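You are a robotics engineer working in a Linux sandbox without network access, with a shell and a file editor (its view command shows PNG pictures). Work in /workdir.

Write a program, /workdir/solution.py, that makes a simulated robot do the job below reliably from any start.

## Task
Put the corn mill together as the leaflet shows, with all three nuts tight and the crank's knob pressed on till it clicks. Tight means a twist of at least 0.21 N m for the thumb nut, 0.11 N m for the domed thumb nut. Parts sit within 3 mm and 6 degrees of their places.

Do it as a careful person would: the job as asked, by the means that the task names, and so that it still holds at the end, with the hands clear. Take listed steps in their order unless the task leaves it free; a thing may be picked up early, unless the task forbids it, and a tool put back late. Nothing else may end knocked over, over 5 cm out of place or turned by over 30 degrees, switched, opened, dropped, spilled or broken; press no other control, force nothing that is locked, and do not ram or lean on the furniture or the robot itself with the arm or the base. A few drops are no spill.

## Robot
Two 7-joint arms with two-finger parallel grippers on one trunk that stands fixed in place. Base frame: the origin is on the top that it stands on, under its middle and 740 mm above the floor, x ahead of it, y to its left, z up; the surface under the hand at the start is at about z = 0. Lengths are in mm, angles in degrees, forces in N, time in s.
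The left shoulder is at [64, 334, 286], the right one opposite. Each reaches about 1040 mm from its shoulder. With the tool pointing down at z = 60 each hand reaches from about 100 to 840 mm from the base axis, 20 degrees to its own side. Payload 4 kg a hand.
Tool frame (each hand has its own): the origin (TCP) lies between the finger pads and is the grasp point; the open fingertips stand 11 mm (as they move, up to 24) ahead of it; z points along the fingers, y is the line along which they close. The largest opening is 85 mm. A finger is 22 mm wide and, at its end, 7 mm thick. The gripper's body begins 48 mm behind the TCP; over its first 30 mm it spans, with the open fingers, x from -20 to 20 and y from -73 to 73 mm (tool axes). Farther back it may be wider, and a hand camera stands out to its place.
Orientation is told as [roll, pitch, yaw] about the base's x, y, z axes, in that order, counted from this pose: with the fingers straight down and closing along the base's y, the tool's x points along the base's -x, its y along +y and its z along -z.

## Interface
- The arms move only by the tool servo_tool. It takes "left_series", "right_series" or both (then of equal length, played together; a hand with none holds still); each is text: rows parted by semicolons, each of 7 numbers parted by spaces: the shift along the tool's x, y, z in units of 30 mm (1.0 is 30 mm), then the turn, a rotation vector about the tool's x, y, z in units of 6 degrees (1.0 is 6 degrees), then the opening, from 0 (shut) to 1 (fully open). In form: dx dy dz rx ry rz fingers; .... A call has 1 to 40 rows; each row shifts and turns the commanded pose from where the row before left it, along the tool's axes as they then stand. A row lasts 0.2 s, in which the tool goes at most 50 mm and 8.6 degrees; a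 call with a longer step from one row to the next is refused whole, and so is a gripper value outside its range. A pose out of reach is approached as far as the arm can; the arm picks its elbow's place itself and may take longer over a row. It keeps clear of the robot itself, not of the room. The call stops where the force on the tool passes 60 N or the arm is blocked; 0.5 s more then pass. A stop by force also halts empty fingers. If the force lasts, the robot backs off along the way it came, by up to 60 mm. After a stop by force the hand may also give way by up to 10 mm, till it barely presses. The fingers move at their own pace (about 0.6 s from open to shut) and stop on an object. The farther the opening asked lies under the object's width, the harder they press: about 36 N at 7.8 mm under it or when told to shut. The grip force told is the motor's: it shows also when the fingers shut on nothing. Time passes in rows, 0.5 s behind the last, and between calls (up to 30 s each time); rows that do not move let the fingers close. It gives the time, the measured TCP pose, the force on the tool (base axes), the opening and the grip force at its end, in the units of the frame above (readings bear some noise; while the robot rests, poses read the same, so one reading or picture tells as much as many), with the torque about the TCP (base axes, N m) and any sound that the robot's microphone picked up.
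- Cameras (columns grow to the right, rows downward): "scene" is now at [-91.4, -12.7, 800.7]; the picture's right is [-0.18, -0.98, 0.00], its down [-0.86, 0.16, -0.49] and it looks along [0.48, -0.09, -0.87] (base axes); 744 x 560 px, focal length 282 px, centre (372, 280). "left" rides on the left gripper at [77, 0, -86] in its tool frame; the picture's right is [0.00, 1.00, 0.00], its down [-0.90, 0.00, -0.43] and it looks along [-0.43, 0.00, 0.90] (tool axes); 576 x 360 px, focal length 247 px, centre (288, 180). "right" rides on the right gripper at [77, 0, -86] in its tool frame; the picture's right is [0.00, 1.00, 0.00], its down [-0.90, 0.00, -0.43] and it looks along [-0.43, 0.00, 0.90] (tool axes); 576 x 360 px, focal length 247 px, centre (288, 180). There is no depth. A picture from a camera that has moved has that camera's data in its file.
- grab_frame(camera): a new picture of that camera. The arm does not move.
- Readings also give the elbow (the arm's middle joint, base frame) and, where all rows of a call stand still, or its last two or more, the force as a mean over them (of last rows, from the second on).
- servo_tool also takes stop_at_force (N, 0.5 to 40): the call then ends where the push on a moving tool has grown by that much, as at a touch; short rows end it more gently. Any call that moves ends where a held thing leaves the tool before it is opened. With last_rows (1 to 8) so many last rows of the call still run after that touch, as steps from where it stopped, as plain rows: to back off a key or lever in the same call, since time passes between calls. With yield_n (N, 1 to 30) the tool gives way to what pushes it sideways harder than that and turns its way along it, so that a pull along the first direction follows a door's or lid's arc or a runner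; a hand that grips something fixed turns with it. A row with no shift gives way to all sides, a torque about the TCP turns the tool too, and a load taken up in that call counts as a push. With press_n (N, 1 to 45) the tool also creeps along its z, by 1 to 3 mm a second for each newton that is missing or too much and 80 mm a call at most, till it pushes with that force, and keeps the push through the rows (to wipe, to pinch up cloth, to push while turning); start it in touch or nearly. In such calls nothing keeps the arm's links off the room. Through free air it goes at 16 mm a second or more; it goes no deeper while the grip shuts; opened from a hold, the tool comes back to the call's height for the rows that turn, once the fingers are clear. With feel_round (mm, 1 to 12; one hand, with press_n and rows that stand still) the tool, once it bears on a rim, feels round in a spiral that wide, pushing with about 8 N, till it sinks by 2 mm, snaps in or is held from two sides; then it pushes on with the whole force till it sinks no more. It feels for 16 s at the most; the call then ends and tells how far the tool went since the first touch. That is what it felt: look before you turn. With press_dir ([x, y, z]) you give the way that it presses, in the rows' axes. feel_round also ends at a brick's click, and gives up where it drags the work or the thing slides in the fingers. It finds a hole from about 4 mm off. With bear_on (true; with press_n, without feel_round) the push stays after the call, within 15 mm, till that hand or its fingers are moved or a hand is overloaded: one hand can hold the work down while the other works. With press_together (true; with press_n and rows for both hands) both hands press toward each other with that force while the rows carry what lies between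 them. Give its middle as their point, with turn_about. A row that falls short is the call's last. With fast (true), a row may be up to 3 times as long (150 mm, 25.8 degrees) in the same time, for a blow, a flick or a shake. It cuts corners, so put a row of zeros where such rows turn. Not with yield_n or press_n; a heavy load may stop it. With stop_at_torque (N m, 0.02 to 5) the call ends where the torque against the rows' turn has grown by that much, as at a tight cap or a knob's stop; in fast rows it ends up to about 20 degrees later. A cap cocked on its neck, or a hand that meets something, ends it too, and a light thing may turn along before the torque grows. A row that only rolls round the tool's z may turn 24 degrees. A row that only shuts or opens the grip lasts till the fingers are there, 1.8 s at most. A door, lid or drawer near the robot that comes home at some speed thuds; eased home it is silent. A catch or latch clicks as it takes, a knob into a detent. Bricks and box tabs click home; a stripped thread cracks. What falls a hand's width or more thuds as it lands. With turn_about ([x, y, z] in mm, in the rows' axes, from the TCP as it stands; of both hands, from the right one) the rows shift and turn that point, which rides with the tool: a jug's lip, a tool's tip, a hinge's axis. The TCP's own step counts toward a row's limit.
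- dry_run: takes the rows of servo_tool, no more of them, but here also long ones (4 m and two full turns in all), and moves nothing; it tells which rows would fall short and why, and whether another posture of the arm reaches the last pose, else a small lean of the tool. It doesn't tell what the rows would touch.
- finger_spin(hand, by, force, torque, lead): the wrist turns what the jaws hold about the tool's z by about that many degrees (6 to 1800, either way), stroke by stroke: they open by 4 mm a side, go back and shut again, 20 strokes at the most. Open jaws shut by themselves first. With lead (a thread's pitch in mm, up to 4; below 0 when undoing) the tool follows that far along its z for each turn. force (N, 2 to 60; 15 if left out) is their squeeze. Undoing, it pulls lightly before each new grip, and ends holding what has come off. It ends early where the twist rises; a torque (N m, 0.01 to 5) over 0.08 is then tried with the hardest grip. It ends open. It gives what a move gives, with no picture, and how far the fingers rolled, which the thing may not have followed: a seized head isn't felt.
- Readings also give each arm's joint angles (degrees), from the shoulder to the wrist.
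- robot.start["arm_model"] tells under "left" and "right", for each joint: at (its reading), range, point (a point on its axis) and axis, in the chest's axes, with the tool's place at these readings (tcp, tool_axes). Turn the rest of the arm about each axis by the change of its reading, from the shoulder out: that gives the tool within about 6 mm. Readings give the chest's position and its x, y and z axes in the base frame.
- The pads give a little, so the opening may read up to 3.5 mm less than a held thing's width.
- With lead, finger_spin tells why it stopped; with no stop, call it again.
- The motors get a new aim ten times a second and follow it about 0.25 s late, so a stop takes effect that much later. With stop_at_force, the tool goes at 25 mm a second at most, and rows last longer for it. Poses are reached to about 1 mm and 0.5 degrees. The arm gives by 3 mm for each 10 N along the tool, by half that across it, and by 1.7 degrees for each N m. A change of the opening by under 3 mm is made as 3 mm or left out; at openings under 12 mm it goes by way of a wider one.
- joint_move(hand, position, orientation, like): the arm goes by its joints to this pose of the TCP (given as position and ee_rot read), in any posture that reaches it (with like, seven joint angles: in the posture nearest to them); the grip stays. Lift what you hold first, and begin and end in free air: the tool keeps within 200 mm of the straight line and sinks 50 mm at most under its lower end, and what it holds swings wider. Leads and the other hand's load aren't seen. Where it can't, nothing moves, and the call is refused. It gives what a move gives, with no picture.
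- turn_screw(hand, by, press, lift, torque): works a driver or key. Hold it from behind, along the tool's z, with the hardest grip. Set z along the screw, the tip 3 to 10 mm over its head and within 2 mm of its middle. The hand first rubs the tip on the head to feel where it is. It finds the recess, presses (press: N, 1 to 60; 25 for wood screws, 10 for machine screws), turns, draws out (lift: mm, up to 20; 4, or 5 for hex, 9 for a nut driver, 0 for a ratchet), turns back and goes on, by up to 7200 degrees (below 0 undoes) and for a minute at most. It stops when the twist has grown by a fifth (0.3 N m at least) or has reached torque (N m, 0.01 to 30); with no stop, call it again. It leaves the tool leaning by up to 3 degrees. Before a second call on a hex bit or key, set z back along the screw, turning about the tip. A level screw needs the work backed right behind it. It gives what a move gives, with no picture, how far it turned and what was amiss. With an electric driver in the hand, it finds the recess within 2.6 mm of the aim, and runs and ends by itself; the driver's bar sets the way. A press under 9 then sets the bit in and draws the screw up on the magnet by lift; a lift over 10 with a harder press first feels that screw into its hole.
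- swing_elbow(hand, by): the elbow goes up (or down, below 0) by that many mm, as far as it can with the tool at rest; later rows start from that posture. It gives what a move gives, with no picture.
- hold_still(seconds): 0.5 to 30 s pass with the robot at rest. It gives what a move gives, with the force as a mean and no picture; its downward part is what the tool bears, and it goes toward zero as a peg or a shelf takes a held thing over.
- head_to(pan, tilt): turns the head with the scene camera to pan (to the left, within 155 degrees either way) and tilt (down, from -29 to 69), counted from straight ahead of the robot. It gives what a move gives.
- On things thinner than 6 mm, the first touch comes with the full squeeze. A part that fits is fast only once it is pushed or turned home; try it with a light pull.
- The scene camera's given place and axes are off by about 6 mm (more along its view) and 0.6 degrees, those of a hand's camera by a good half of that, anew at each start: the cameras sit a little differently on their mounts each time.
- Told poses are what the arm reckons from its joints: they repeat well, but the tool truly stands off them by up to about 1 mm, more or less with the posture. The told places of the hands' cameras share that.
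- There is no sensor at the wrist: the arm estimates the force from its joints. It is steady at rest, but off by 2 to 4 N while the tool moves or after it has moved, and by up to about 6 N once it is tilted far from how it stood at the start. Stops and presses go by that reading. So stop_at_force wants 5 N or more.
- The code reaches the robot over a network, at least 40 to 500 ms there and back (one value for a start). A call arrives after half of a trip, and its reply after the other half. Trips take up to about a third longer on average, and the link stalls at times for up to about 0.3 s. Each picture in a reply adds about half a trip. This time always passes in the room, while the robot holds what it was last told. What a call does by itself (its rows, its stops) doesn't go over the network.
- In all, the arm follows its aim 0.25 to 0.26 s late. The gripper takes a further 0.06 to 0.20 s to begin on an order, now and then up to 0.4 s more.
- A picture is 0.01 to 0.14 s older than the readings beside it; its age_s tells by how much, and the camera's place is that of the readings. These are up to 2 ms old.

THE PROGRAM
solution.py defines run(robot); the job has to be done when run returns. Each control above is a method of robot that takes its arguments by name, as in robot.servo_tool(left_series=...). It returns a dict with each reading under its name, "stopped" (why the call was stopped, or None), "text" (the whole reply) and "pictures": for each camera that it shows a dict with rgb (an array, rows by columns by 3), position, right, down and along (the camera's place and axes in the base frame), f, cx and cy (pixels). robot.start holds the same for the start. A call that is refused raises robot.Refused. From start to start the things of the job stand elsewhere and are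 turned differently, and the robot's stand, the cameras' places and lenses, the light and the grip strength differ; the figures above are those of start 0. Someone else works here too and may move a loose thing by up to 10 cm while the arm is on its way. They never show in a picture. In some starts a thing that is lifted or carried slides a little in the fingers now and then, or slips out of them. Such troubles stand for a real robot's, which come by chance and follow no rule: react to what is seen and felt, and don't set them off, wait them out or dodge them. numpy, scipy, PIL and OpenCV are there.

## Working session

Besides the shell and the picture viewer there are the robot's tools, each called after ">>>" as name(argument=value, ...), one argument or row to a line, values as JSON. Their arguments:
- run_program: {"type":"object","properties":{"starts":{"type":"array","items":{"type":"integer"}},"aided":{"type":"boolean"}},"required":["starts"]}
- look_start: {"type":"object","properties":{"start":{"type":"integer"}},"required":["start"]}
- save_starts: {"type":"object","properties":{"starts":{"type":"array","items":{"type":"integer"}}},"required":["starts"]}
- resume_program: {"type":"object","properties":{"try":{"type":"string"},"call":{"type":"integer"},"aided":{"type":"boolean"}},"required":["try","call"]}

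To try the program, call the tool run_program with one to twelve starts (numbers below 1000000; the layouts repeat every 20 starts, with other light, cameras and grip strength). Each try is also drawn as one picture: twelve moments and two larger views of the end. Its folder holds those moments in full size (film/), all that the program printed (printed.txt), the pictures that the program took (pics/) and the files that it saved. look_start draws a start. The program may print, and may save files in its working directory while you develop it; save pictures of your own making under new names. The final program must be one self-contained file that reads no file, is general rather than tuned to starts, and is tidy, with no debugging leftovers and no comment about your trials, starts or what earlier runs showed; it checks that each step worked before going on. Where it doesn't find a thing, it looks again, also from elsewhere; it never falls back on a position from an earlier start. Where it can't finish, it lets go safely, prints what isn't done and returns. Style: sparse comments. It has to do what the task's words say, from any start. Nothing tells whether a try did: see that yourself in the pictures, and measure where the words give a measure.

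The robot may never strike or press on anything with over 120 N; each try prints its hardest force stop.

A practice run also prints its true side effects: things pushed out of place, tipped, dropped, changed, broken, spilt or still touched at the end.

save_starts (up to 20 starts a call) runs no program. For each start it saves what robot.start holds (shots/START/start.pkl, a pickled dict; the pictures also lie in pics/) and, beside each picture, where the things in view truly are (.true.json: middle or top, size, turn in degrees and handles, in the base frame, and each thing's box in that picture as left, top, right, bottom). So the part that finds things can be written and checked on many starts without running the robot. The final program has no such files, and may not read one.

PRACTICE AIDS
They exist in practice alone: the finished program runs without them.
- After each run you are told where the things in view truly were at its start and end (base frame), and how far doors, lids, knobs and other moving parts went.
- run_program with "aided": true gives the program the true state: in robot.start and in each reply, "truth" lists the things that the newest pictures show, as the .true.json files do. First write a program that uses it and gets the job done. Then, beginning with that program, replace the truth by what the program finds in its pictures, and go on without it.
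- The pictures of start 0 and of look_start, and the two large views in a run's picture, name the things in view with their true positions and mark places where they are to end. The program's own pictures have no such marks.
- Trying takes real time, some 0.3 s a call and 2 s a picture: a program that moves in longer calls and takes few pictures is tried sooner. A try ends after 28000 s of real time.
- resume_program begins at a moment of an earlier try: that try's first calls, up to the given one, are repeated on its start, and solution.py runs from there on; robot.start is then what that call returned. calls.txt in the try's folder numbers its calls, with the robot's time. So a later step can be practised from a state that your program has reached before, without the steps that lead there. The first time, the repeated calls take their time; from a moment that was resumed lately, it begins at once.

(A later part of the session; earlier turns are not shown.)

```bash
cd /workdir && cat src/f_view.py src/g_fit.py src/h_find.py
```

```text
# ---------------------------------------------------------------- pictures

def sureness(contrast):
    squared = np.maximum(contrast, 0) ** 2
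    return squared / (squared + 0.014 ** 2)


class View:
    """A picture with its camera. Spheres (centres, radii) stand for the arms where they block the sight."""
    DIRECTIONS, SCALE = circle(1, 0, np.pi / 12)[:12, :2], 50000

    def __init__(self, picture):
        self.rgb, self.spheres, self.masks = picture['rgb'], None, None
        self.f, self.centre = picture['f'], np.array([picture['cx'], picture['cy']]) - 0.5
        axes = np.array([picture['right'], picture['down'], picture['along']]).T
        self.T = pose(Rotation.from_matrix(axes).as_matrix(), picture['position'])
        self.size = np.array(self.rgb.shape[1::-1])

    @property
    def eye(self):
        return self.T[:3, 3]

    def shows(self, points, things=(), border=4):
        pixels = self.project(points)
        shown = np.all((pixels > border) & (pixels < self.size - 1 - border), 1) & ((points - self.eye) @ self.T[:3, 2] > 20)
        for some in np.array_split(np.flatnonzero(shown), len(points) // 2000 + 1) if self.spheres else ():
            centres, radii, rays = self.spheres[0] - self.eye, self.spheres[1], points[some] - self.eye
            towards = unit(rays) @ centres.T
            along = np.clip(towards, 0, np.linalg.norm(rays, axis=1)[:, None])
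            shown[some] = np.all(np.sum(centres ** 2, 1) + along * (along - 2 * towards) > radii ** 2, 1)
        for thing in things:
            shown[shown] = ~thing.hides(points[shown], self.eye, -1.0)
        return shown

    def soft(self, blur):
        return cv2.GaussianBlur(self.rgb.astype(np.float32), (0, 0), blur)

    def unblocked(self, things, z):
        """For every third pixel, whether its sight reaches that level."""
        ground = self.on_level(self.pixels()[::3, ::3], z)
        return self.shows(ground.reshape(-1, 3), things, -1).reshape(ground.shape[:2])

    def full_size(self, picture):
        return cv2.resize(picture.astype(np.float32), tuple(self.size.tolist()))

    def contrast(self):
        """Relative contrast across each of the directions, in units of 1 / SCALE."""
        soft, log = self.soft(0.7), np.log(self.soft(0.9) + 15)
        tint = (log[..., 0] + log[..., 2]) / 2 - log[..., 1]
        tint = 0.45 * np.tanh((tint - np.percentile(tint, 25)) / 0.15)  # steel differs from the table only by this
        light = (cv2.GaussianBlur(soft.mean(2), (0, 0), 5)[..., None] + 30) * 3 ** 0.5
        gx, gy = [np.dstack([cv2.Sobel(soft, -1, *d) / light, cv2.Sobel(tint, -1, *d)]) / 8 for d in ((1, 0), (0, 1))]
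        xx, xy, yy = [np.sum(a * b, 2) for a, b in ((gx, gx), (gx, gy), (gy, gy))]
        across = [np.sqrt(np.abs(xx * c * c + 2 * xy * c * s + yy * s * s)) for c, s in self.DIRECTIONS.tolist()]
        return np.array([np.clip((a - 0.8 * across[i - 6]) * self.SCALE, 0, 65535) for i, a in enumerate(across)], np.uint16)

    def ridges(self):
        """How surely a sharp edge lies at each pixel (0 to 255), for each direction."""
        ridges = []
        for counts, direction in zip(self.contrast, self.DIRECTIONS):
            contrast = counts.astype(np.float32) / self.SCALE
            near, far = [[cv2.warpAffine(contrast, np.c_[np.eye(2), s * by * direction], contrast.shape[::-1])
                          for s in (-1, 1)] for by in (1, 3)]
            ridge = sureness(contrast - np.minimum(*far)) * (contrast >= np.maximum(*near))
            ridges.append((255 * np.maximum(ridge, 0.6 * cv2.dilate(ridge, np.ones((3, 3))))).astype(np.uint8))
        return np.array(ridges)

    def direction(self, normals):
        count = len(self.DIRECTIONS)
        return np.rint(np.arctan2(normals[..., 1], normals[..., 0]) / np.pi * count).astype(int) % count

    def project(self, points):
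        p = (points - self.T[:3, 3]) @ self.T[:3, :3]
        return self.centre + self.f * p[..., :2] / np.maximum(p[..., 2:], 1.0)

    def on_level(self, pixels, z=0.0):
        rays = np.concatenate([(pixels - self.centre) / self.f, np.ones_like(pixels[..., :1])], -1) @ self.T[:3, :3].T
        return self.T[:3, 3] + rays * ((z - self.T[2, 3]) / np.minimum(rays[..., 2], -1e-3))[..., None]

    def pixels(self):
        return np.stack(np.meshgrid(np.arange(self.size[0]), np.arange(self.size[1])), -1).astype(float)


def find_table(view):
    """The table's frame: x towards the back wall, -y towards the side wall."""
    log = np.log(view.soft(1.5) + 4)
    over_red, over_both = log[..., 1] - log[..., 0], log[..., 1] - (log[..., 0] + log[..., 2]) / 2
    ground = view.on_level(view.pixels())
    ahead = (np.abs(ground[..., 0] - 250) < 200) & (np.abs(ground[..., 1]) < 300)
    green = (over_both > 0.6 * np.median(over_both[ahead])) & (over_red > np.median(over_red[ahead]) - 0.12)
    green &= np.linalg.norm(ground[..., :2], axis=-1) < 1300
    green = cv2.morphologyEx(green.astype(np.uint8), cv2.MORPH_OPEN, np.ones((5, 5)))
    _, labels, stats, _ = cv2.connectedComponentsWithStats(green)
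    green = (green > 0) & (stats[labels, cv2.CC_STAT_AREA] > 300)
    middle, sides, angle = cv2.minAreaRect(ground[green][:, :2].astype(np.float32))
    if np.abs(np.sort(sides) / 2 - Room.HALF).max() > 40:
        return None
    return shift(*middle) @ turn(Z, wrap(angle + 90 * (sides[0] > sides[1]), 180))


class Outline:
    """Those edges of a thing that a view should show."""

    def __init__(self, view, thing, others=(), spacing=2.5, edges=None):
        self.view, self.thing, self.edges, self.share = view, thing, edges, 1.0
        if edges is None:
            eye = apply(inverse(thing.T), view.eye)
            edges = thing.model.edges(eye, spacing * np.linalg.norm(eye - thing.model.middle) / view.f)
            edges = edges[~thing.model.hides(edges[:, :3], eye)]
            self.edges = edges[view.shows(apply(thing.T, edges[:, :3]), [o for o in others if o is not thing])]
            self.share = len(self.edges) / max(len(edges), 1)

    def pixels(self, T=None):
        T = self.thing.T if T is None else T
        return self.view.project(self.edges[:, :3] @ np.swapaxes(T[..., :3, :3], -1, -2) + T[..., None, :3, 3])

    def normals(self, T=None):
        T = self.thing.T if T is None else T
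        along = self.view.project(apply(T, self.edges[:, :3] + 0.1 * self.edges[:, 3:])) - self.pixels(T)
        return unit(along[:, ::-1] * [1, -1])

    def match(self, reach):
        """For each point the picture's nearest clear edge: its pixel, the normal, and how sure it is."""
        pixels, normals, (width, height) = self.pixels(), self.normals(), self.view.size
        offsets = np.arange(-round(4 * reach) - 6, round(4 * reach) + 7) / 2
        probes = np.clip(pixels[:, None] + offsets[:, None] * normals[:, None], 1, [width - 2, height - 2])
        probes[..., 1] += self.view.direction(normals)[:, None] * height
        c = cv2.remap(self.view.contrast.reshape(-1, width), probes.astype(np.float32), None, cv2.INTER_CUBIC) / View.SCALE
        before, here, after = c[:, 5:-7], c[:, 6:-6], c[:, 7:-5]
        sure = sureness(here - np.minimum(c[:, :-12], c[:, 12:])) * ((here > before) & (here >= after))
        peaks = offsets[6:-6] + 0.25 * (after - before) / np.maximum(2 * here - before - after, 1e-6)
        best = np.arange(len(c)), np.argmax(sure * np.abs(here) ** 0.25 * np.exp(-0.5 * (offsets[6:-6] / reach) ** 2), 1)
        return pixels + np.clip(peaks[best], -2 * reach, 2 * reach)[:, None] * normals, normals, sure[best]

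    def score(self):
        """The share of the edges that the picture bears out."""
        if len(self.edges) < 8:
            return 0.0
        targets, _, sure = self.match(1.0)
        return float(np.mean(sure * np.exp(-np.sum((targets - self.pixels()) ** 2, 1) / (2 * 0.7 ** 2))))

    def rough_scores(self, T, shifts):
        """Scores of the pose T under many small shifts."""
        poses = np.tile(T, (len(shifts), 1, 1))
        poses[:, :3, 3] += shifts
        u, v = np.clip(np.rint(self.pixels(poses)).astype(int), 0, self.view.size - 1).transpose(2, 0, 1)
        return self.view.ridges[self.view.direction(self.normals(T)), v, u].mean(1) / 255


def adjust(outlines, place, spread, reaches=(2.5, 1.5, 1.0, 0.7)):
    """Finds the numbers, of the given spread about 0, with which place() lays the outlines on the pictures."""
    outlines, spread = [o for o in outlines if len(o.edges)], np.asarray(spread, float)
    x = np.zeros(len(spread))
    for reach in reaches if outlines else ():
        place(x)
        targets, normals, sure = map(np.concatenate, zip(*[o.match(reach) for o in outlines]))

        def misses(values):
            place(values)
            return np.sum((np.vstack([o.pixels() for o in outlines]) - targets) * normals, 1)
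        miss = misses(x)
        J = np.stack([(misses(x + step) - miss) * 100 for step in np.eye(len(x)) / 100], 1)
        step = np.zeros(len(x))
        for _ in range(4):
            weighted = J.T * sure / (1 + ((miss + J @ step) / (0.6 * reach)) ** 2)
            step = -np.linalg.solve(weighted @ J + np.diag(spread ** -2.0), weighted @ miss + x / spread ** 2)
        x += step
    place(x)
    return x


def twist(values):
    """A shift and a turn from six numbers."""
    return shift(*values[:3]) @ turn(values[3:], 1)


def pad_edges():
    """The edges of the wide open finger pads that their camera sees, in the tool frame."""
    far, near, face, seam, back, root, tip = -9.9, 9.6, 42.25, 45.05, 50.35, -24.9, 9.9
    lines = np.array([[(far, face, root), (far, face, tip)], [(far, face, tip), (near, face, tip)],
                      [(near, face, tip), (near, back, tip)], [(near, seam, root), (near, seam, tip)],
                      [(near, back, root), (near, back, tip)], [(near, seam, root), (near, back, root)]])
    return np.vstack([segment(0.85 * a + 0.15 * b, 0.15 * a + 0.85 * b, 1.0)
                      for side in (-1, 1) for a, b in lines * [1, side, 1]])


def calibrate(arm, views):
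    """Finds how the camera sits on the hand from its own open fingers; tells how well they fit."""
    outlines = [Outline(view, Thing(MAST, view.tool), edges=pad_edges()) for view in views]
    told, across = arm.camera, np.arange(-10, 10.1, 0.5)
    shifts = np.array(list(itertools.product(across, across, range(-18, 19, 2))))

    def place(values):
        arm.camera = told @ twist(values + rough)
        for view in views:
            view.T = view.tool @ arm.camera
    rough = np.zeros(6)
    place(rough)
    rough[:3] = shifts[np.argmax(sum(o.rough_scores(o.thing.T, -shifts @ o.view.T[:3, :3].T) for o in outlines))]
    adjust(outlines, place, [3, 3, 5, 0.2, 0.2, 0.3], (2, 1.5, 1, 1, 0.7))
    return np.mean([o.score() for o in outlines])


# ---------------------------------------------------------------- finding things

# Log red and log blue over green, counted from the table's: the two ends of a look's range, and its width.
LOOKS = {'grey': ((0.11, 0.08), (0.15, 0.13), 0.06), 'cream': ((0.10, 0.06), (0.18, -0.08), 0.06),
         'wood': ((0.22, -0.14), (0.50, -0.60), 0.08), 'brass': ((0.10, -0.08), (0.40, -1.00), 0.10),
         'brown': ((0.28, 0.00), (0.70, -0.35), 0.12), 'red': ((0.25, -0.02), (1.70, -0.08), 0.08)}
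CELL = 2.0


def colour_masks(view, room):
    """For each look, how well each pixel has it (0 to 255)."""
    log = np.log(view.soft(0.8) + 8)
    chroma, free = log[..., [0, 2]] - log[..., [1]], view.unblocked([room.mast], 0.0)
    table = chroma[::3, ::3][free & (room.edge_distance(view.on_level(view.pixels()[::3, ::3])) > 0)]
    if len(table) < 100:
        return {look: np.zeros(chroma.shape[:2], np.uint8) for look in LOOKS}
    chroma -= np.median(table[table.sum(1) < np.percentile(table.sum(1), 15) + 0.12], 0)
    foreign, masks = np.clip(np.linalg.norm(chroma, axis=-1) / 0.05 - 1, 0, 1), {}
    for look, (a, b, width) in LOOKS.items():
        way = np.subtract(b, a)
        off = chroma - a - np.clip((chroma - a) @ way / (way @ way), 0, 1)[..., None] * way
        masks[look] = np.exp(-0.5 * np.sum(off ** 2, -1) / width ** 2) * foreign
    masks['grey'] = np.maximum(masks['grey'], view.rgb.min(2) > 235)
    return {look: (255 * mask * view.full_size(free)).astype(np.uint8) for look, mask in masks.items()}


@functools.cache
def top_view(model, angles):
    """The pose of a thing that rests at this roll and pitch, the height of its top, and templates of that top by yaw."""
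    rest = turn(Y, angles[1]) @ turn(X, angles[0]) @ shift(*-model.middle)
    rest = raised(rest, -apply(rest, model.hull)[:, 2].min()) if any(angles) else shift(*-model.middle[:2])
    level = abs(rest[2, 2]) > 0.999
    n = math.ceil((np.linalg.norm(apply(rest, model.hull)[:, :2], axis=1).max() + 10) / CELL)
    ticks, levels = np.arange(-n, n + 1) * CELL, np.arange(1.0, apply(rest, model.hull)[:, 2].max(), 1.5)
    heights = np.zeros((len(ticks), len(ticks)))
    for z in levels:
        points = apply(inverse(rest), np.stack(np.meshgrid(ticks, ticks, [z]), -1)[:, :, 0])
        heights[np.any([s.distance(points) < 0.5 for s in model.solids if s.look == model.look], 0)] = z
    top = (heights > 0).astype(np.float32)
    rim = cv2.dilate(top, np.ones((9, 9))) - cv2.dilate(top, np.ones((3, 3)))
    if model.look == 'grey' and level:  # steel mirrors the table, except on top
        top *= heights > np.percentile(heights[heights > 0], 80) - 3
    template = top / top.sum() - 0.7 * rim / rim.sum()
    period = (model.period or 1) if level else 360
    yaws = np.linspace(0, period, math.ceil(period / min(20, 1000 / model.radius)), endpoint=False)
    turned = [cv2.warpAffine(template, cv2.getRotationMatrix2D((n, n), -yaw, 1), template.shape) for yaw in yaws]
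    return rest, np.percentile(heights[top > 0], [50, 90]).mean(), dict(zip(yaws, turned))


def guesses(view, room, model, angles, count):
    """Poses at which the picture has a patch of the thing's colour and shape."""
    rest, level, templates = top_view(model, angles)
    view.masks = view.masks or colour_masks(view, room)
    xs, ys = [np.arange(max(-half, at - 480), min(half, at + 480), CELL)
              for half, at in zip(room.HALF + 40, apply(inverse(room.table), view.eye))]
    points = apply(room.table, np.stack(np.meshgrid(xs, ys, [level]), -1)[:, :, 0])
    plan = cv2.remap(view.masks[model.look], view.project(points).astype(np.float32), None, cv2.INTER_LINEAR) / np.float32(255)
    best, yaws, found = np.zeros_like(plan), np.zeros_like(plan), []
    for yaw, template in templates.items():
        answer = cv2.filter2D(plan, -1, template, borderType=cv2.BORDER_CONSTANT)
        yaws[answer > best], best = yaw, np.maximum(best, answer)
    for _ in range(count):
        i, j = np.unravel_index(best.argmax(), best.shape)
        if best[i, j] < 0.2:
            break
        found.append(shift(*points[i, j, :2]) @ turn(Z, yaws[i, j] + heading(room.table[:, 0])) @ rest)
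        cv2.circle(best, (int(j), int(i)), round(model.radius / CELL / 2) + 4, 0, -1)
    return found


def spun(thing, degrees):
    """The thing's pose, turned about the upright through its middle."""
    return shift(*thing.centre) @ turn(Z, degrees) @ shift(*-thing.centre) @ thing.T


def has_yaw(thing):
    return bool(thing.model.period) or abs(thing.T[2, 2]) < 0.9


def seek(thing, views, others, reach, turns=(0,)):
    """Slides and turns the thing on its level to where its edges lie best on the pictures'."""
    best, others = (-1.0, thing.T), [other for other in others if other is not thing]
    for T in [spun(thing, angle) for angle in turns]:
        trial = Thing(thing.model, T)
        outlines = [Outline(view, trial, others, 3 + thing.model.radius / 20) for view in views]
        outlines = [o for o in outlines if len(o.edges) > 4]
        if outlines:
            step = 1.2 * min(np.linalg.norm(o.view.eye - trial.centre) / o.view.f for o in outlines)
            ticks = np.arange(-math.ceil(reach / step), math.ceil(reach / step) + 1) * step
            shifts = np.stack(np.meshgrid(ticks, ticks, [0]), -1).reshape(-1, 3)
            scores = sum(o.rough_scores(T, shifts) * o.share for o in outlines) / (sum(o.share for o in outlines) + 0.1)
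            if scores.max() > best[0]:
                best = scores.max(), shift(*shifts[scores.argmax()]) @ T
    thing.T = best[1]


def settle(thing, views, others, spread=3.0):
    """Fits the thing's place on its level; tells how well the pictures bear it out, and how much of it they show."""
    start, centre = thing.T, thing.centre

    def place(values):
        thing.T = shift(*centre) @ twist([values[0], values[1], 0, 0, 0, values[2]]) @ shift(*-centre) @ start
    outlines = [Outline(view, thing, others) for view in views]
    turning = min(4, 30 * spread / thing.model.radius) if has_yaw(thing) else 1e-3
    adjust(outlines, place, [spread, spread, turning], (2, 1.3, 1, 0.7))
    return support(outlines)


def support(outlines):
    shares = np.array([o.share for o in outlines])
    return float(shares @ [o.score() for o in outlines] / max(shares.sum(), 1e-6)), float(shares.max(initial=0))


def flips(thing):
    """Turns about the upright that leave the thing's patch of colour much the same."""
    if not has_yaw(thing) or thing.model.period in (90, 180) and abs(thing.T[2, 2]) > 0.9:
        return (0,)
    return (0, 90, 180, 270) if thing.model is DRAWER else (0, 180)


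def sightings(view, room, model, angles, count, others):
    """Things of this shape that the picture may show."""
    found = []
    for T in guesses(view, room, model, angles, count):
        guess = Thing(model, T)
        if any(other.distance(guess.centre[None])[0] < -2 for other in others):
            continue
        for flip in flips(guess):
            thing = Thing(model, spun(guess, flip))
            turns = np.arange(-2, 3) * min(8, 300 / model.radius) if has_yaw(thing) else (0,)
            seek(thing, [view], others, 7 + 0.13 * model.radius, turns)
            score, share = settle(thing, [view], others)
            if score > 0.28 and share > 0.3 and room.edge_distance(thing.centre) > 0:
                found.append(thing)
    return found


def evidence(thing, views, known):
    """How well the views bear the thing out, counting no edge that lies on a known thing."""
    weight = total = 0.0
    for view in views:
        outline = Outline(view, thing, known)
        count = len(outline.edges)
        if count:
            behind = view.on_level(outline.pixels(), 1.0)
            for other in known:
                bare = ~other.hides(behind, view.eye, -1.5)
                outline.edges, behind = outline.edges[bare], behind[bare]
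            worth = (outline.share * len(outline.edges) / count * 400 / np.linalg.norm(view.eye - thing.centre)) ** 2
            weight, total = weight + worth, total + worth * outline.score()
    return total / (weight + 0.15)


def overlap(thing, other):
    near = np.linalg.norm(thing.centre - other.centre) < thing.model.radius + other.model.radius
    return near and other.distance(thing.hull).min() < -1.5


def close_ups(thing, views):
    return [view for view in views if np.linalg.norm(view.eye - thing.centre) < 270
            and angle_between(view.eye - thing.centre, Z) > 22 and view.shows(thing.hull[::9]).mean() > 0.7]


def showing(thing, views):
    """The views that show the thing; two slanting close-ups are better than all others."""
    close = close_ups(thing, views)
    return close if len(close) > 1 else [view for view in views if view.shows(thing.hull[::9]).mean() > 0.2
                                         and np.linalg.norm(view.eye - thing.centre) < 500 + 2 * thing.model.radius]


def identify(candidates, views, known, wanted):
    """Picks the candidates that the views bear out best, as many of each kind as are wanted; also gives the runners-up."""
    distinct, found, wanted = [], [], list(wanted)
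    for thing in candidates:
        if not any(thing.model is other.model and same_place(thing, other) for other in distinct):
            settle(thing, showing(thing, views), known)
            distinct.append(thing)
    while True:
        scores = {thing: evidence(thing, showing(thing, views), known + found) for thing in distinct
                  if thing.model in wanted and not any(overlap(thing, other) for other in known + found)}
        distinct = sorted(scores, key=lambda thing: 0.08 * (thing.model is DRAWER and thing.T[2, 2] < 0.9) - scores[thing])
        if not distinct or scores[distinct[0]] < 0.38:
            return found, distinct[:2]
        note('found', distinct[0].name, scores[distinct[0]], distinct[0].centre, distinct[0].T[2, 2], [(round(float(scores[t]), 2), t.name, round(np.linalg.norm(t.centre - distinct[0].centre)), round(float(t.T[2, 2]), 1)) for t in distinct[1:3]])
        found.append(distinct.pop(0))
        wanted.remove(found[-1].model)


def same_place(thing, other):
    return thing.distance(other.hull).max() < 1.5 and (
        np.abs(thing.T - other.T)[:3, 0 if thing.model.period == 360 else 2].max() < 0.1)


def refit(thing, view, others, spread=3.0):
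    """Fits the thing near where it was last seen; tells the score and how much of it the view shows."""
    start = thing.T
    kept = settle(thing, [view], others, spread), thing.T
    thing.T = start
    seek(thing, [view], others, 7, np.arange(-2, 3) * min(4, 120 / thing.model.radius) if has_yaw(thing) else (0,))
    support_ = settle(thing, [view], others)
    if support_[0] < kept[0][0] + 0.08:
        support_, thing.T = kept
    return support_


def fit_along(thing, view, others, place, values):
    """Fits a thing that has one way to move, place(value) being its pose on its base; gives the score and the value."""
    def rough(value):
        thing.own = place(value)
        outline = Outline(view, thing, others, 3.0)
        return outline.rough_scores(thing.T, np.zeros((1, 3)))[0] * min(1, 4 * outline.share) if len(outline.edges) else 0

    def fit(start):
        def put(more):
            thing.own = place(start + more[0])
        put([0])
        outlines = [Outline(view, thing, others)]
        value = start + adjust(outlines, put, [1.0], (2, 1.3, 1, 0.7))[0]
        score, share = support(outlines)
        return score * min(1, 4 * share), value
    score, value = max(map(fit, sorted(values, key=rough)[-5:]))
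    thing.own = place(value)
    return score, value


def fit_in_hand(load, view):
    """Notes how far the load has slid down between the fingers, if it plainly has."""
    start, down, kept = load.own, unit(-load.base.T[2, :3] * [1, 0, 1]), Outline(view, load).score()
    most = np.clip(22 - (apply(start, load.model.hull) @ down).min(), 10, 32)
    score, by = fit_along(load, view, (), lambda by: shift(*by * down) @ start, np.arange(0, most, 0.7))
    note('in hand', load.name, kept, by, score)
    if by < 3 or score < max(kept + 0.1, 0.28):
        load.own = start


def shows_label(view, case, others):
    """Whether the pale label lies where the case's front has it; None if the picture cannot tell."""
    patch = np.array(list(itertools.product(range(55, 92, 4), [-61], range(22, 40, 4))))
    greens = []
    for points in apply(case.T, patch), apply(case.T, patch * [-1, 1, 1]), apply(case.T, patch * [1, 1, 0.5] + 48 * Z):
        u, v = np.rint(view.project(points[view.shows(points, others)])).astype(int).T
        colour = np.log(view.rgb[v, u] + 8.0)
        greens.append(np.median(colour[:, 1] - colour[:, 0]) if len(u) > 8 else np.nan)
    note('label', np.array(greens))
    return None if np.isnan(greens[0] - np.fmin(*greens[1:])) else bool(greens[0] - np.fmin(*greens[1:]) > 0.17)


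def find_leaflet(view, room):
    """The pose of the leaflet, a light sheet full of print that stands on the table; None if there is none."""
    light = np.log(view.soft(0.7).min(2) + 8)
    sheet = cv2.morphologyEx(light, cv2.MORPH_CLOSE, np.ones((9, 9)))
    free = view.full_size(view.unblocked([room.mast], 100.0))
    printed = np.minimum(cv2.blur(np.minimum(sheet - light, 0.3) * free, (11, 11)), 0.1)
    grid = np.array(list(itertools.product(np.linspace(-1, 1, 8), [0], np.linspace(-1, 1, 6))))
    border = np.abs(grid).max(1) == 1

    def best(places, yaw, margin):
        face = turn(Z, yaw) @ LEANING @ shift(z=148.5)
        inner, outer = [view.project(places[:, None] + apply(face, grid * [210 + by, 0, 148.5 + by])) for by in (-margin, margin)]
        inner, outer = [tuple(np.clip(np.rint(p).astype(int), 0, view.size - 1).T[::-1]) for p in (inner, outer)]
        step = np.clip(sheet[inner] - sheet[outer], -0.15, 0.15) * free[inner] * free[outer]
        scores = (step[border].mean(0) + printed[inner].mean(0)) * (unit(places - view.eye) @ face[:3, 1] > 0.3)
        return scores.max(), places[scores.argmax()].tolist(), yaw
    places = apply(room.table, list(itertools.product(range(-400, 401, 20), range(-600, 601, 20), [0])))
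    rough = sorted(best(places, yaw, 25) for yaw in range(0, 360, 10))[-2:]
    around = np.array(list(itertools.product(range(-40, 41, 4), range(-40, 41, 4), [0])))
    score, place, yaw = max(best(place + around, yaw + by, 6) for _, place, yaw in rough for by in range(-12, 13))
    note('leaflet', score)
    return shift(*place) @ turn(Z, yaw) if score > 0.1 else None
```

```bash
cd /workdir && cat src/i_plan.py src/j_scout.py
```

```text
# ---------------------------------------------------------------- choosing grips

def pitched(*angles):
    return [(0, angle) for angle in angles]


# How each part can come to rest, as roll and pitch; the handiest way first.
RESTS = {DRAWER: [(0, 0), (-90, 0), (-3.1, 90), (-3.1, -90), (-4, 180)], RING_BURR: pitched(0, 90), SPINDLE: pitched(92.1),
         CONE_BURR: pitched(0, 106.2, 180), HOPPER: pitched(0, 63, 180), SLEEVE: pitched(0, 90),
         BUSH: pitched(0, 90, 69.4, 180), THUMB_NUT: pitched(0, 90, 180), SETTING_RING: pitched(0, 90),
         CRANK: [(0, 0), (90, 0), (-90, 0), (0, 193)], DOMED_NUT: pitched(0, 90, 180), KNOB: pitched(0, 83, 180),
         CASE: pitched(0), HOLDER: pitched(0), BRIDGE: pitched(0)}
HOVER = 95.0


class Grip:
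    """A way to hold a part, given by the pose of the fingertips' middle in the part's frame."""

    def __init__(self, tip, width, tilt, cost=0.0):
        self.T = tip @ shift(z=-fingertip(width))
        self.width, self.wide, self.tilt, self.cost = width, width + 16, tilt, cost
        self.hand = np.vstack([hand_spheres(self.wide), hand_spheres(width)[:24]])


def grips(at, width, tilts=(0, 15, 30, 45), yaws=(0,), past=22.0, cost=0.0, best=0.0, frame=np.eye(4)):
    """Grips whose pads cover the upright through `at`, end at its height, and reach no farther than `past` beyond it."""
    found = []
    for yaw, tilt in itertools.product(yaws, tilts):
        cos, sin = abs(math.cos(math.radians(tilt))), math.sin(math.radians(tilt))
        ahead, up = 11 * cos - max(11 * (cos ** 2 - sin ** 2), 22 * cos - past), math.copysign(11 * sin, 90 - tilt)
        for side in (1, -1) if tilt % 180 else (1,):
            tip = frame @ shift(*at) @ turn(Z, yaw) @ tool_pose((side * ahead, 0, up), 0, side * tilt)
            found.append(Grip(tip, width, side * tilt, cost + abs(tilt - best) / 3))
    return found


def lying_grips(low, width, past):
    """Grips on a round part that lies on its side, slanting so that it can be stood up."""
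    return grips((0, 0, low), width, (40, 50, 60), past=past, cost=3)


def righting_grips(low, high, width, past):
    """Grips that move a round part as it lies, or take it from underneath."""
    return grips((0, 0, low), width, (90,), past=past) + grips((0, 0, high), width, (110, 122, 135, 160, 180), past=past)


def stabbing(at, depth, yaw, tilt, most=np.inf):
    """The pose of fingertips that point through `at` and end this depth under it."""
    bite = (depth - 11 * abs(math.sin(math.radians(tilt)))) / math.cos(math.radians(tilt))
    return tool_pose(at, yaw, tilt) @ shift(z=min(bite, most))


# Grips that put a part on the mill, and those that only move it about on the table.
GRIPS = {
    DRAWER: [grip for x in (-20, 20) for grip in grips((x, -42.5, 30), 7.8, (0, 20, 40), (0, 180))]
            + [grip for x in (-37.6, 37.6) for grip in grips((x, -22, 21), 5, (0, 20), (90, 270), cost=8)],
    RING_BURR: grips((0, 0, 9.5), 55.6) + lying_grips(9.5, 55.6, 22),
    SPINDLE: grips((0, 0, 94), 9.8, (0, 30, 60)) + grips((0, 0, 88), 9.8, (45, 55, 65), past=5.2, cost=3),
    CONE_BURR: grips((0, 0, 19), 21.4) + grips((0, 0, 19), 21.4, (50, 60, 70), past=8, cost=3),
    HOPPER: grips((0, 51.3, 43.5), 4.8) + grips((0, -51.3, 43.5), 4.8),
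    SLEEVE: grips((0, 0, 48), 19.8) + lying_grips(46, 19.8, 8.4),
    BRIDGE: grips((0, 0, 2), 32) + [grip for x in (-58, 58) for grip in grips((x, 0, 2), 32, cost=15)],
    BUSH: grips((0, 0, 13.5), 26.8) + lying_grips(13.5, 26.8, 11.5),
    THUMB_NUT: grips((0, 0, 3), 29.4) + lying_grips(2, 29.4, 12.5),
    SETTING_RING: grips((0, 0, 2), 33.3) + lying_grips(2, 33.3, 14.5),
    CRANK: grips((36, 0, 2), 13.8, (0, 15, 30), (0, 180)),
    DOMED_NUT: grips((0, 0, 2), 24.7, (0,)) + grips((0, 0, 1.6), 24.7, (15, 30)) + lying_grips(1.6, 24.7, 10.5),
    KNOB: grips((0, 0, 22), 31.8, (0,)) + grips((0, 0, 21), 31.8, (25, 35, 45, 55, 65), past=13, cost=8, best=42),
}
SPARE_GRIPS = {
    DRAWER: grips((0, 63, 19), 5, (0,), (0, 180), cost=8)
            + [grip for x in (-37.6, 37.6) for grip in grips((x, 15, 21), 5, (0, 40, 52), (90, 270), cost=8)]
            + [grip for x in (-20, 20) for grip in grips((x, -42.5, 30), 7.8, (52,), (0, 180))]
            + grips((0, 0, 51), 17.4, (0, 40, 52), (0, 90, 180, 270), cost=20, frame=shift(z=23.5) @ turn(X, 90)),
    RING_BURR: grips((0, 0, 2), 55.6, (90,), past=12),
    SPINDLE: grips((0, 0, 65), 9.8, (90,), past=5.7),
    CONE_BURR: grips((0, 0, 19.5), 21.4, (90, 105), past=7) + grips((0, 0, 12), 37.4, (125, 140, 160, 180)),
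    HOPPER: grips((0, 0, 12), 66, (110, 122, 135)),
    SLEEVE: grips((0, 0, 30), 19.8, (90,), past=8.4),
    BRIDGE: [],
    BUSH: righting_grips(7, 22.2, 26.8, 11.5),
    THUMB_NUT: righting_grips(-2, 13.3, 29.4, 12.5),
    SETTING_RING: grips((0, 0, -3), 33.3, (90,), past=12),
    CRANK: grips((PIN_X, 0, 12.5), 7.8, (40, 50, 60), (90, 270), past=8, cost=8)
           + [grip for roll in (-90, 90) for grip in grips((0, 0, -6), 11.8, (0, 30), (0, 180), frame=shift(36, 0, 6) @ turn(X, roll))],
    DOMED_NUT: righting_grips(-5, 15, 24.7, 10.5),
    KNOB: righting_grips(22, 43.3, 31.8, 12),
}
FORKS = [Grip(stabbing((PIN_X, 0, 6), 14, by + 180 * (tilt > 0), tilt, 9), 22, tilt, abs(by) / 8)
         for by in (0, 15, -15, 30, -30, 45, -45) for tilt in (45, 60, 72, -60, -72)]


class Plan:
    """An arm, a grip, and the tool's pose in the part's frame."""

    def __init__(self, cost, arm, grip, hold):
        self.cost, self.arm, self.grip, self.hold = cost, arm, grip, hold


def strain(arm, tool, top, hand, ignore, least=1.5):
    """How awkward it is to come straight down to this tool pose from that height: inf if it cannot be done."""
    corner = 2.6 * abs(tool[2, 0] * tool[2, 2])  # by which a slanting pad stands out of its spheres
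    if (apply(tool, hand[:, :3])[:, 2] - hand[:, 3]).min() < max(corner, 0.3):
        return np.inf
    ends = [arm.chain.posture(raised(tool, h)) for h in (0, top)]
    if ends[0] is None or ends[1] is None or np.abs(ends[0] - ends[1]).max() > 60:
        return np.inf
    qs = [arm.chain.refine(raised(tool, h), ends[0] + (ends[1] - ends[0]) * h / top) for h in (0, 8, *np.arange(20, top, 22), top)]
    if any(q is None for q in qs):
        return np.inf
    qs = np.array(qs)
    free, slack = arm.room.clearance(arm, qs, hand, ignore, other=False).min(), arm.chain.slack(qs)
    if free < least or slack < 3:
        return np.inf
    crowding = max(280 - np.linalg.norm((tool[:3, 3] - arm.twin.foot)[:2]), 0) / 8
    return (max(15 - free, 0) + 60 / slack + max(np.abs(qs[:, 6]).max() - 70, 0) / 10 + max(45 - qs[:, 3].min(), 0) / 3
            + crowding + arm.reluctance(tool))


def best_spin(arm, thing, T, hold, hand, top, ignore=(), least=1.5):
    """Of the turns about its axis that the thing allows at T, the one that strains the arm least: (strain, turn)."""
    def cost(spin):
        tool = T @ spin @ hold
        sideways, slant = abs(tool[2, 1]), angle_between(tool[:3, 2], -Z)
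        if sideways > 0.3 or slant > 71:
            return np.inf
        return strain(arm, tool, top, hand, [thing, *ignore], least) + 40 * sideways + max(slant - 55, 0)
    return min(((cost(spin), spin) for spin in (turn(Z, angle) for angle in range(0, 360, thing.model.period or 15))), key=first)


def ways_to_take(thing, arms, choice, ignore=()):
    """Plans to pick the thing up, those with the plainest grips first."""
    for grip, arm in itertools.product(sorted(choice, key=lambda grip: grip.cost), arms):
        cost, spin = best_spin(arm, thing, thing.T, grip.T, grip.hand, HOVER, ignore, 2.5)
        if cost < np.inf:
            yield Plan(grip.cost + cost, arm, grip, spin @ grip.T)


def plan_move(takes, thing, goal, top, ignore=()):
    """The best of these plans for lowering the thing onto the goal from that height, or None."""
    best = np.inf, None
    for plan in takes:
        if best[0] < plan.grip.cost + 4:
            break
        cost = plan.cost + best_spin(plan.arm, thing, goal, plan.grip.T, plan.grip.hand, top, ignore)[0]
        best = min(best, (cost, plan), key=first)
    return best[1]


def restings(model, place, rest):
    """The poses, one for each way of facing, in which a part can rest so at this place."""
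    yaws = range(0, 360, 45) if model.period or rest[1] % 180 else (0,)
    return [shift(*place[:2]) @ turn(Z, yaw) @ top_view(model, rest)[0] for yaw in yaws]


def rests_up_to(thing):
    """The rests that are handier than the one that the thing is in, and that one."""
    rests = RESTS[thing.model]
    return rests[:1 + np.argmax([top_view(thing.model, rest)[0][2, :3] @ thing.T[2, :3] for rest in rests])]


def upright_grips(model):
    return [grip for grip in GRIPS[model] if grip.tilt == 0]


def plan_from_above(thing, arms):
    plan = min(ways_to_take(thing, arms, upright_grips(thing.model)), key=lambda plan: plan.cost, default=None)
    if plan is None:
        raise NoPlan(f'the {thing.name} is out of reach')
    return plan


def hanging(yaw, sag):
    """The crank's pose on the case; its end sags by the play that it has on the spindle."""
    return shift(z=190) @ turn(Z, yaw) @ shift(12) @ turn(Y, sag) @ shift(-12)


def plan_fork(arms, crank, level):
    """How one hand forks the end of the crank, lying level at that pose, and leaves the other room to turn the nut."""
    hand, best = hand_spheres(40), Plan(np.inf, None, None, None)
    nut_hold = raised(level, 13) @ upright_grips(DOMED_NUT)[0].T
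    for arm in arms:
        turning = [arm.twin.chain.posture(raised(nut_hold @ turn(Z, yaw), h)) for yaw in range(0, 360, 45) for h in (0, 70)]
        turning = np.array([q for q in turning if q is not None])
        for grip in FORKS if len(turning) > 8 else ():
            cost = grip.cost + strain(arm, level @ grip.T, 60, hand, [crank])
            if cost < best.cost:
                gap = gaps(arm.twin.body(turning, hand[::2]), arm.body(arm.chain.posture(level @ grip.T), hand[::2])).min()
                cost += max(70 - gap, 0) / 2
                if gap > 25 and cost < best.cost:
                    best = Plan(cost, arm, grip, grip.T)
    return best


# ---------------------------------------------------------------- looking around

# Things that may be taken for each other are told apart together; the big ones come first.
KINDS = ([CASE], [DRAWER], [HOPPER], [HOLDER], [BRIDGE], [CRANK], [KNOB], [RING_BURR, SLEEVE, SLEEVE, CONE_BURR],
         [BUSH, THUMB_NUT, THUMB_NUT, SETTING_RING], [DOMED_NUT])
IN_HOLDER = shift(z=8)


class Station:
    """A tool pose from which an arm's camera sees the target clear of the fingers, slanting towards the yaw."""

    def __init__(self, arm, target, yaw, slant, distance):
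        sight = apply(arm.camera, distance * unit(np.array([0, -0.24, 1])))
        self.arm, self.T, self.distance = arm, tool_pose(target, yaw, slant - 12) @ shift(*-sight), distance
        self.q, hand = arm.chain.posture(self.T), hand_spheres(FULL_GAP)
        self.free = (self.q is not None and (apply(self.T, hand[:, :3])[:, 2] - hand[:, 3]).min() > arm.room.floor
                     and arm.room.clearance(arm, self.q, hand, other=False)[0] > 25)

    def covers(self, points, things=()):
        lens = self.arm.lens
        lens.T = self.T @ self.arm.camera
        row = lens.project(points)[:, 1] / lens.size[1]
        return lens.shows(points, things, 15) & (row < 0.63) & (np.linalg.norm(points - lens.eye, axis=1) < self.distance + 100)

    def effort(self):
        return 1 + np.abs(self.q - self.arm.q).max() / 250

    def visit(self):
        """The picture from there, or None if the arm finds no way."""
        try:
            self.arm.travel(self.T)
        except NoWay:
            return None
        if self.arm.gap < 60:
            self.arm.fingers(FULL_GAP)
        return self.arm.room.look(self.arm)


class Scout:
    """Keeps the places of the room's things true to what the cameras show."""

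    def __init__(self, room):
        self.room, self.cells, self.searches, self.examined, self.surveyed = room, None, {}, set(), False
        room.inventory = [Thing(model, None, lost=True) for model in itertools.chain([LEAFLET], *KINDS)]
        room.inventory.append(Thing(SPINDLE, IN_HOLDER, room.the(HOLDER)))

    @property
    def free_arms(self):
        return [arm for arm in self.room.arms if arm.load is None]

    def overview(self, find):
        """What find() makes of the head's picture; the head turns while that is nothing."""
        for pan in None, 0, -25, 25:
            if pan is not None:
                self.room.arms[0].call('head_to', pan=pan, tilt=58)
            found = find(self.room.look())
            if found is not None:
                return found
        return None

    def survey(self):
        room, leaflet = self.room, self.room.the(LEAFLET)
        for arm in room.arms:
            arm.go(raised(arm.T, max(room.floor + 40 - arm.T[2, 3], 0)))
        room.table = self.overview(find_table)
        if room.table is None:
            raise Trouble('the table is not to be seen')
        cells = apply(room.table, list(itertools.product(range(-385, 386, 22), range(-583, 584, 22), [10])))
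        self.cells = cells[room.fixed_distance(cells) > 10]
        for arm in room.arms:
            views = [room.look(arm)]
            arm.park()
            note('calibrated', calibrate(arm, views + [room.look(arm)]))
        leaflet.own = self.overview(lambda view: find_leaflet(view, room))
        leaflet.lost = leaflet.own is None
        views = self.search()
        if not leaflet.lost:
            seek(leaflet, views, room.things, 36, np.arange(-5, 5.1))
            settle(leaflet, views, room.things)
        self.surveyed = True

    def search(self):
        """Looks for all that is lost: first round where it was, then all over the table, ever more closely."""
        room, views, sighted, doubts = self.room, [], {}, []
        wanted = [thing for thing in room.inventory if thing.lost and thing.model is not LEAFLET]
        last = np.array([thing.centre * [1, 1, 0] for thing in wanted if thing.own is not None])
        rounds = [(np.inf, 1, 400, 60), (np.inf, 1, 360, 10), (np.inf, 2, 330, 30)]
        rounds = [(140, 2, 300, 6), (280, 2, 330, 15)] + rounds if len(last) else rounds
        self.examined -= set(wanted)
        for count, (reach, times, distance, spare) in enumerate(rounds):
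            self.set_floor()
            cells = self.cells[self.open_space(self.cells) > 8]
            if reach < np.inf:
                cells = cells[np.linalg.norm(cells[:, None] - last, axis=-1).min(1) < reach]
            cells = cells[sum((self.shown(cells, view) for view in views), np.zeros(len(cells))) < times]
            views += self.sweep(cells, distance, spare)
            views += filter(None, (self.look_closely(doubt.hull[::9], 230, 0, 180, 15) for doubt in doubts[:3]))
            doubts = self.recognise(wanted, views, sighted, anyhow=len(last) or count > 1)
            for _ in range(2 if len(last) else 0):
                fresh = [thing for thing in room.loose if thing in wanted and len(close_ups(thing, views)) < 2]
                if fresh:
                    views += [view for thing in fresh for view in self.examine(thing)]
                    doubts = self.recognise(wanted, views, sighted, anyhow=True)
            note('still lost', [thing.name for thing in wanted if thing.lost])
            if not any(thing.lost for thing in wanted):
                break
        self.examined |= {thing for thing in wanted if not thing.lost and len(close_ups(thing, views)) > 1}
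        self.searches = {thing: self.searches.get(thing, 0) + 1 for thing in wanted if thing.lost}
        self.set_floor()
        if room.the(CASE) in wanted and not room.the(CASE).lost:
            self.find_front(room.the(CASE))
        return views

    def set_floor(self):
        room = self.room
        lost = {thing.model for thing in room.inventory if thing.root.lost}
        room.floor = 230.0 if CASE in lost else 185.0 if lost & {SPINDLE, DRAWER} else 100.0

    def examine(self, thing):
        """Two slanting pictures from close by, which tell how a part lies."""
        self.set_floor()
        views, yaw, spread = [], 0, 180
        for _ in range(2):
            view = self.look_closely(thing.hull[::9], 220, yaw, spread, 45)
            if view:
                views.append(view)
                yaw, spread = heading(thing.centre - view.eye) + 180, 110
        return views

    def catch_up(self, needed):
        """Searches for what is lost: once for any thing, three times for those of the needed shapes."""
        if not self.surveyed:
            self.survey()
        if any(thing.lost and self.searches.get(thing, 0) < (3 if thing.model in needed else 1)
               for thing in self.room.inventory if thing.model is not LEAFLET):
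            self.search()

    def open_space(self, points):
        return functools.reduce(np.minimum, [thing.distance(points) for thing in self.room.things], self.room.fixed_distance(points))

    def shown(self, cells, view):
        return view.shows(cells, self.room.things, 15) & (np.linalg.norm(cells - view.eye, axis=1) < 520)

    def sweep(self, cells, distance, spare):
        """Takes pictures till they show all but so many of the cells, as far as the arms can."""
        stations = []
        for arm, (x, y) in itertools.product(self.free_arms, np.unique(np.rint(cells[:, :2] / 100), axis=0) * 100):
            target = np.array([x, y, 0])
            for yaw in heading(target - arm.chain.shoulder) + np.array([0, 90, 180, 270]):
                tries = (Station(arm, target, yaw, slant, distance + more) for slant, more in ((5, 0), (20, 80), (-20, 80)))
                stations += itertools.islice((station for station in tries if station.free), 1)
        covered, worth, views = {station: station.covers(cells) for station in stations}, np.ones(len(cells)), []
        while stations and worth.sum() > spare and len(views) < 12:
            stations.sort(key=lambda station: -worth[covered[station]].sum() / station.effort())
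            gains = [worth[station.covers(cells, self.room.things)].sum() / station.effort() for station in stations[:10]]
            if max(gains) < spare / 10:
                break
            station = stations.pop(np.argmax(gains))
            view = station.visit()
            if view:
                views.append(view)
                worth[covered[station]] *= 0.5
                worth[self.shown(cells, view)] = 0
        note('swept', len(cells), len(views), worth.sum())
        return views

    def look_closely(self, points, distance, yaw, spread, slant):
        """A picture of the points, slanting towards about this heading; None if there is none to be had."""
        options = [(abs(by) / spread + less / 10, Station(arm, points.mean(0), yaw + by + 180 * (side < 0), side * (slant - less), distance))
                   for arm in self.free_arms for by in np.linspace(-spread, spread, 9) for side in (1, -1) for less in (0, 15)]
        options = [(cost + station.effort() - 6 * station.covers(points, self.room.things).mean(), station)
                   for cost, station in options if station.free]
        return next(filter(None, (station.visit() for _, station in sorted(options, key=first)[:4])), None)

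    def recognise(self, wanted, views, sighted, anyhow):
        """Places those of the wanted things that the pictures show; gives the doubtful sightings of the others."""
        room, doubts = self.room, []
        for thing in wanted:
            thing.base, thing.lost = None, True
        for kind in (*KINDS, [SPINDLE]):
            things, candidates = [thing for thing in wanted if thing.model in kind], []
            for model, view in itertools.product(dict.fromkeys(thing.model for thing in things), views):
                for rest in RESTS[model] if anyhow else [RESTS[model][model is KNOB]]:
                    if (model, rest, view) not in sighted:
                        count = kind.count(model) + (1 if model.radius > 55 else 3)
                        sighted[model, rest, view] = sightings(view, room, model, rest, count, room.things)
                    candidates += sighted[model, rest, view]
            found, runners_up = identify(candidates, views, room.things, [thing.model for thing in things])
            doubts += runners_up
            for seen in found:
                thing = next(thing for thing in things if thing.lost and thing.model is seen.model)
                thing.own, thing.lost = seen.T, False
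        spindle, holder = room.the(SPINDLE), room.the(HOLDER)
        if spindle.lost and not holder.lost:
            standing = Thing(SPINDLE, IN_HOLDER, holder)
            note('standing', evidence(standing, showing(standing, views), room.things))
            if evidence(standing, showing(standing, views), room.things) > 0.2:
                spindle.own, spindle.base, spindle.lost = IN_HOLDER, holder, False
            else:
                doubts.insert(0, standing)
        return doubts

    def find_front(self, case):
        """The case's long sides look alike from above; its label tells the front."""
        for _ in range(4):
            face = apply(case.T, list(itertools.product((-73, 0, 73), [-62], (20, 40))))
            view = self.look_closely(face, 280, heading(case.T[:3, 1]), 45, 40)
            if view:
                self.confirm(case, view)
                if shows_label(view, case, [thing for thing in self.room.things if thing is not case]):
                    return
            case.T = case.T @ turn(Z, 180)
        case.lost = True

    def spot_crank(self):
        """Looks which way the crank on the mill points; small differences are left to the hands."""
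        case, crank, things = self.room.the(CASE), self.room.the(CRANK), self.room.things
        view = self.look_closely(apply(case.T, circle(PIN_X, 200, 30)[:, :3]), 240, 0, 180, 15)
        if view:
            self.confirm(case, view)
            start, kept = crank.own, Outline(view, crank, things).score()
            score, by = fit_along(crank, view, things, lambda by: turn(Z, by) @ start, np.arange(-180, 180, 1.5))
            note('crank', kept, by, score)
            if abs(by) < 2.5 or score < max(kept + 0.1, 0.3):
                crank.own = start

    def confirm(self, thing, view):
        """Fits the thing anew and gives the score; where the picture has nothing there, it counts as lost."""
        thing, things = thing.root, self.room.things
        before = thing.T
        score, share = refit(thing, view, things, 0.5 if thing.model is CASE else 3.0)
        note('confirm', thing.name, score, share, (thing.T - before)[:3, 3], rotvec(inverse(before) @ thing.T)[2])
        if share < 0.15:
            thing.T = before
        elif score < (0.3 if thing.model is CASE else 0.36):
            thing.T, thing.lost = before, True
            raise Trouble(f'the {thing.name} is not where it was')
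        return score

    def cross_check(self, thing, view, score):
        """Counts the thing as lost, with its like, if the picture has it facing another way or being one of them."""
        others = [other for other in self.room.things if other is not thing]
        alike = [other for other in self.room.inventory if other.base is None and other.model is not thing.model
                 and any(thing.model in kind and other.model in kind for kind in KINDS)]
        rivals = [Thing(thing.model, spun(thing, flip)) for flip in flips(thing)[1:]]
        rivals += [Thing(model, thing.T) for model in dict.fromkeys(other.model for other in alike) if thing.T[2, 2] > 0.9]
        scores = [refit(rival, view, others)[0] for rival in rivals]
        note('rivals', np.array(scores))
        if max(scores, default=0) > score + 0.08:
            for other in [thing] + [other for other in alike if other.model is rivals[np.argmax(scores)].model]:
                other.lost = True
            raise Trouble(f'the {thing.name} is not as it seemed')

    def glance(self, view):
        """Notes which of the loose things in plain sight are no longer at their places."""
        for thing in self.room.loose + [self.room.the(HOLDER)]:
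            if not thing.lost and np.linalg.norm(thing.centre - view.eye) < 380 and view.shows(thing.hull[::9]).all():
                score, share = refit(Thing(thing.model, thing.T), view, [other for other in self.room.things if other is not thing])
                thing.lost = share > 0.8 and score < 0.27
                note('glance', thing.name, score, share)
```

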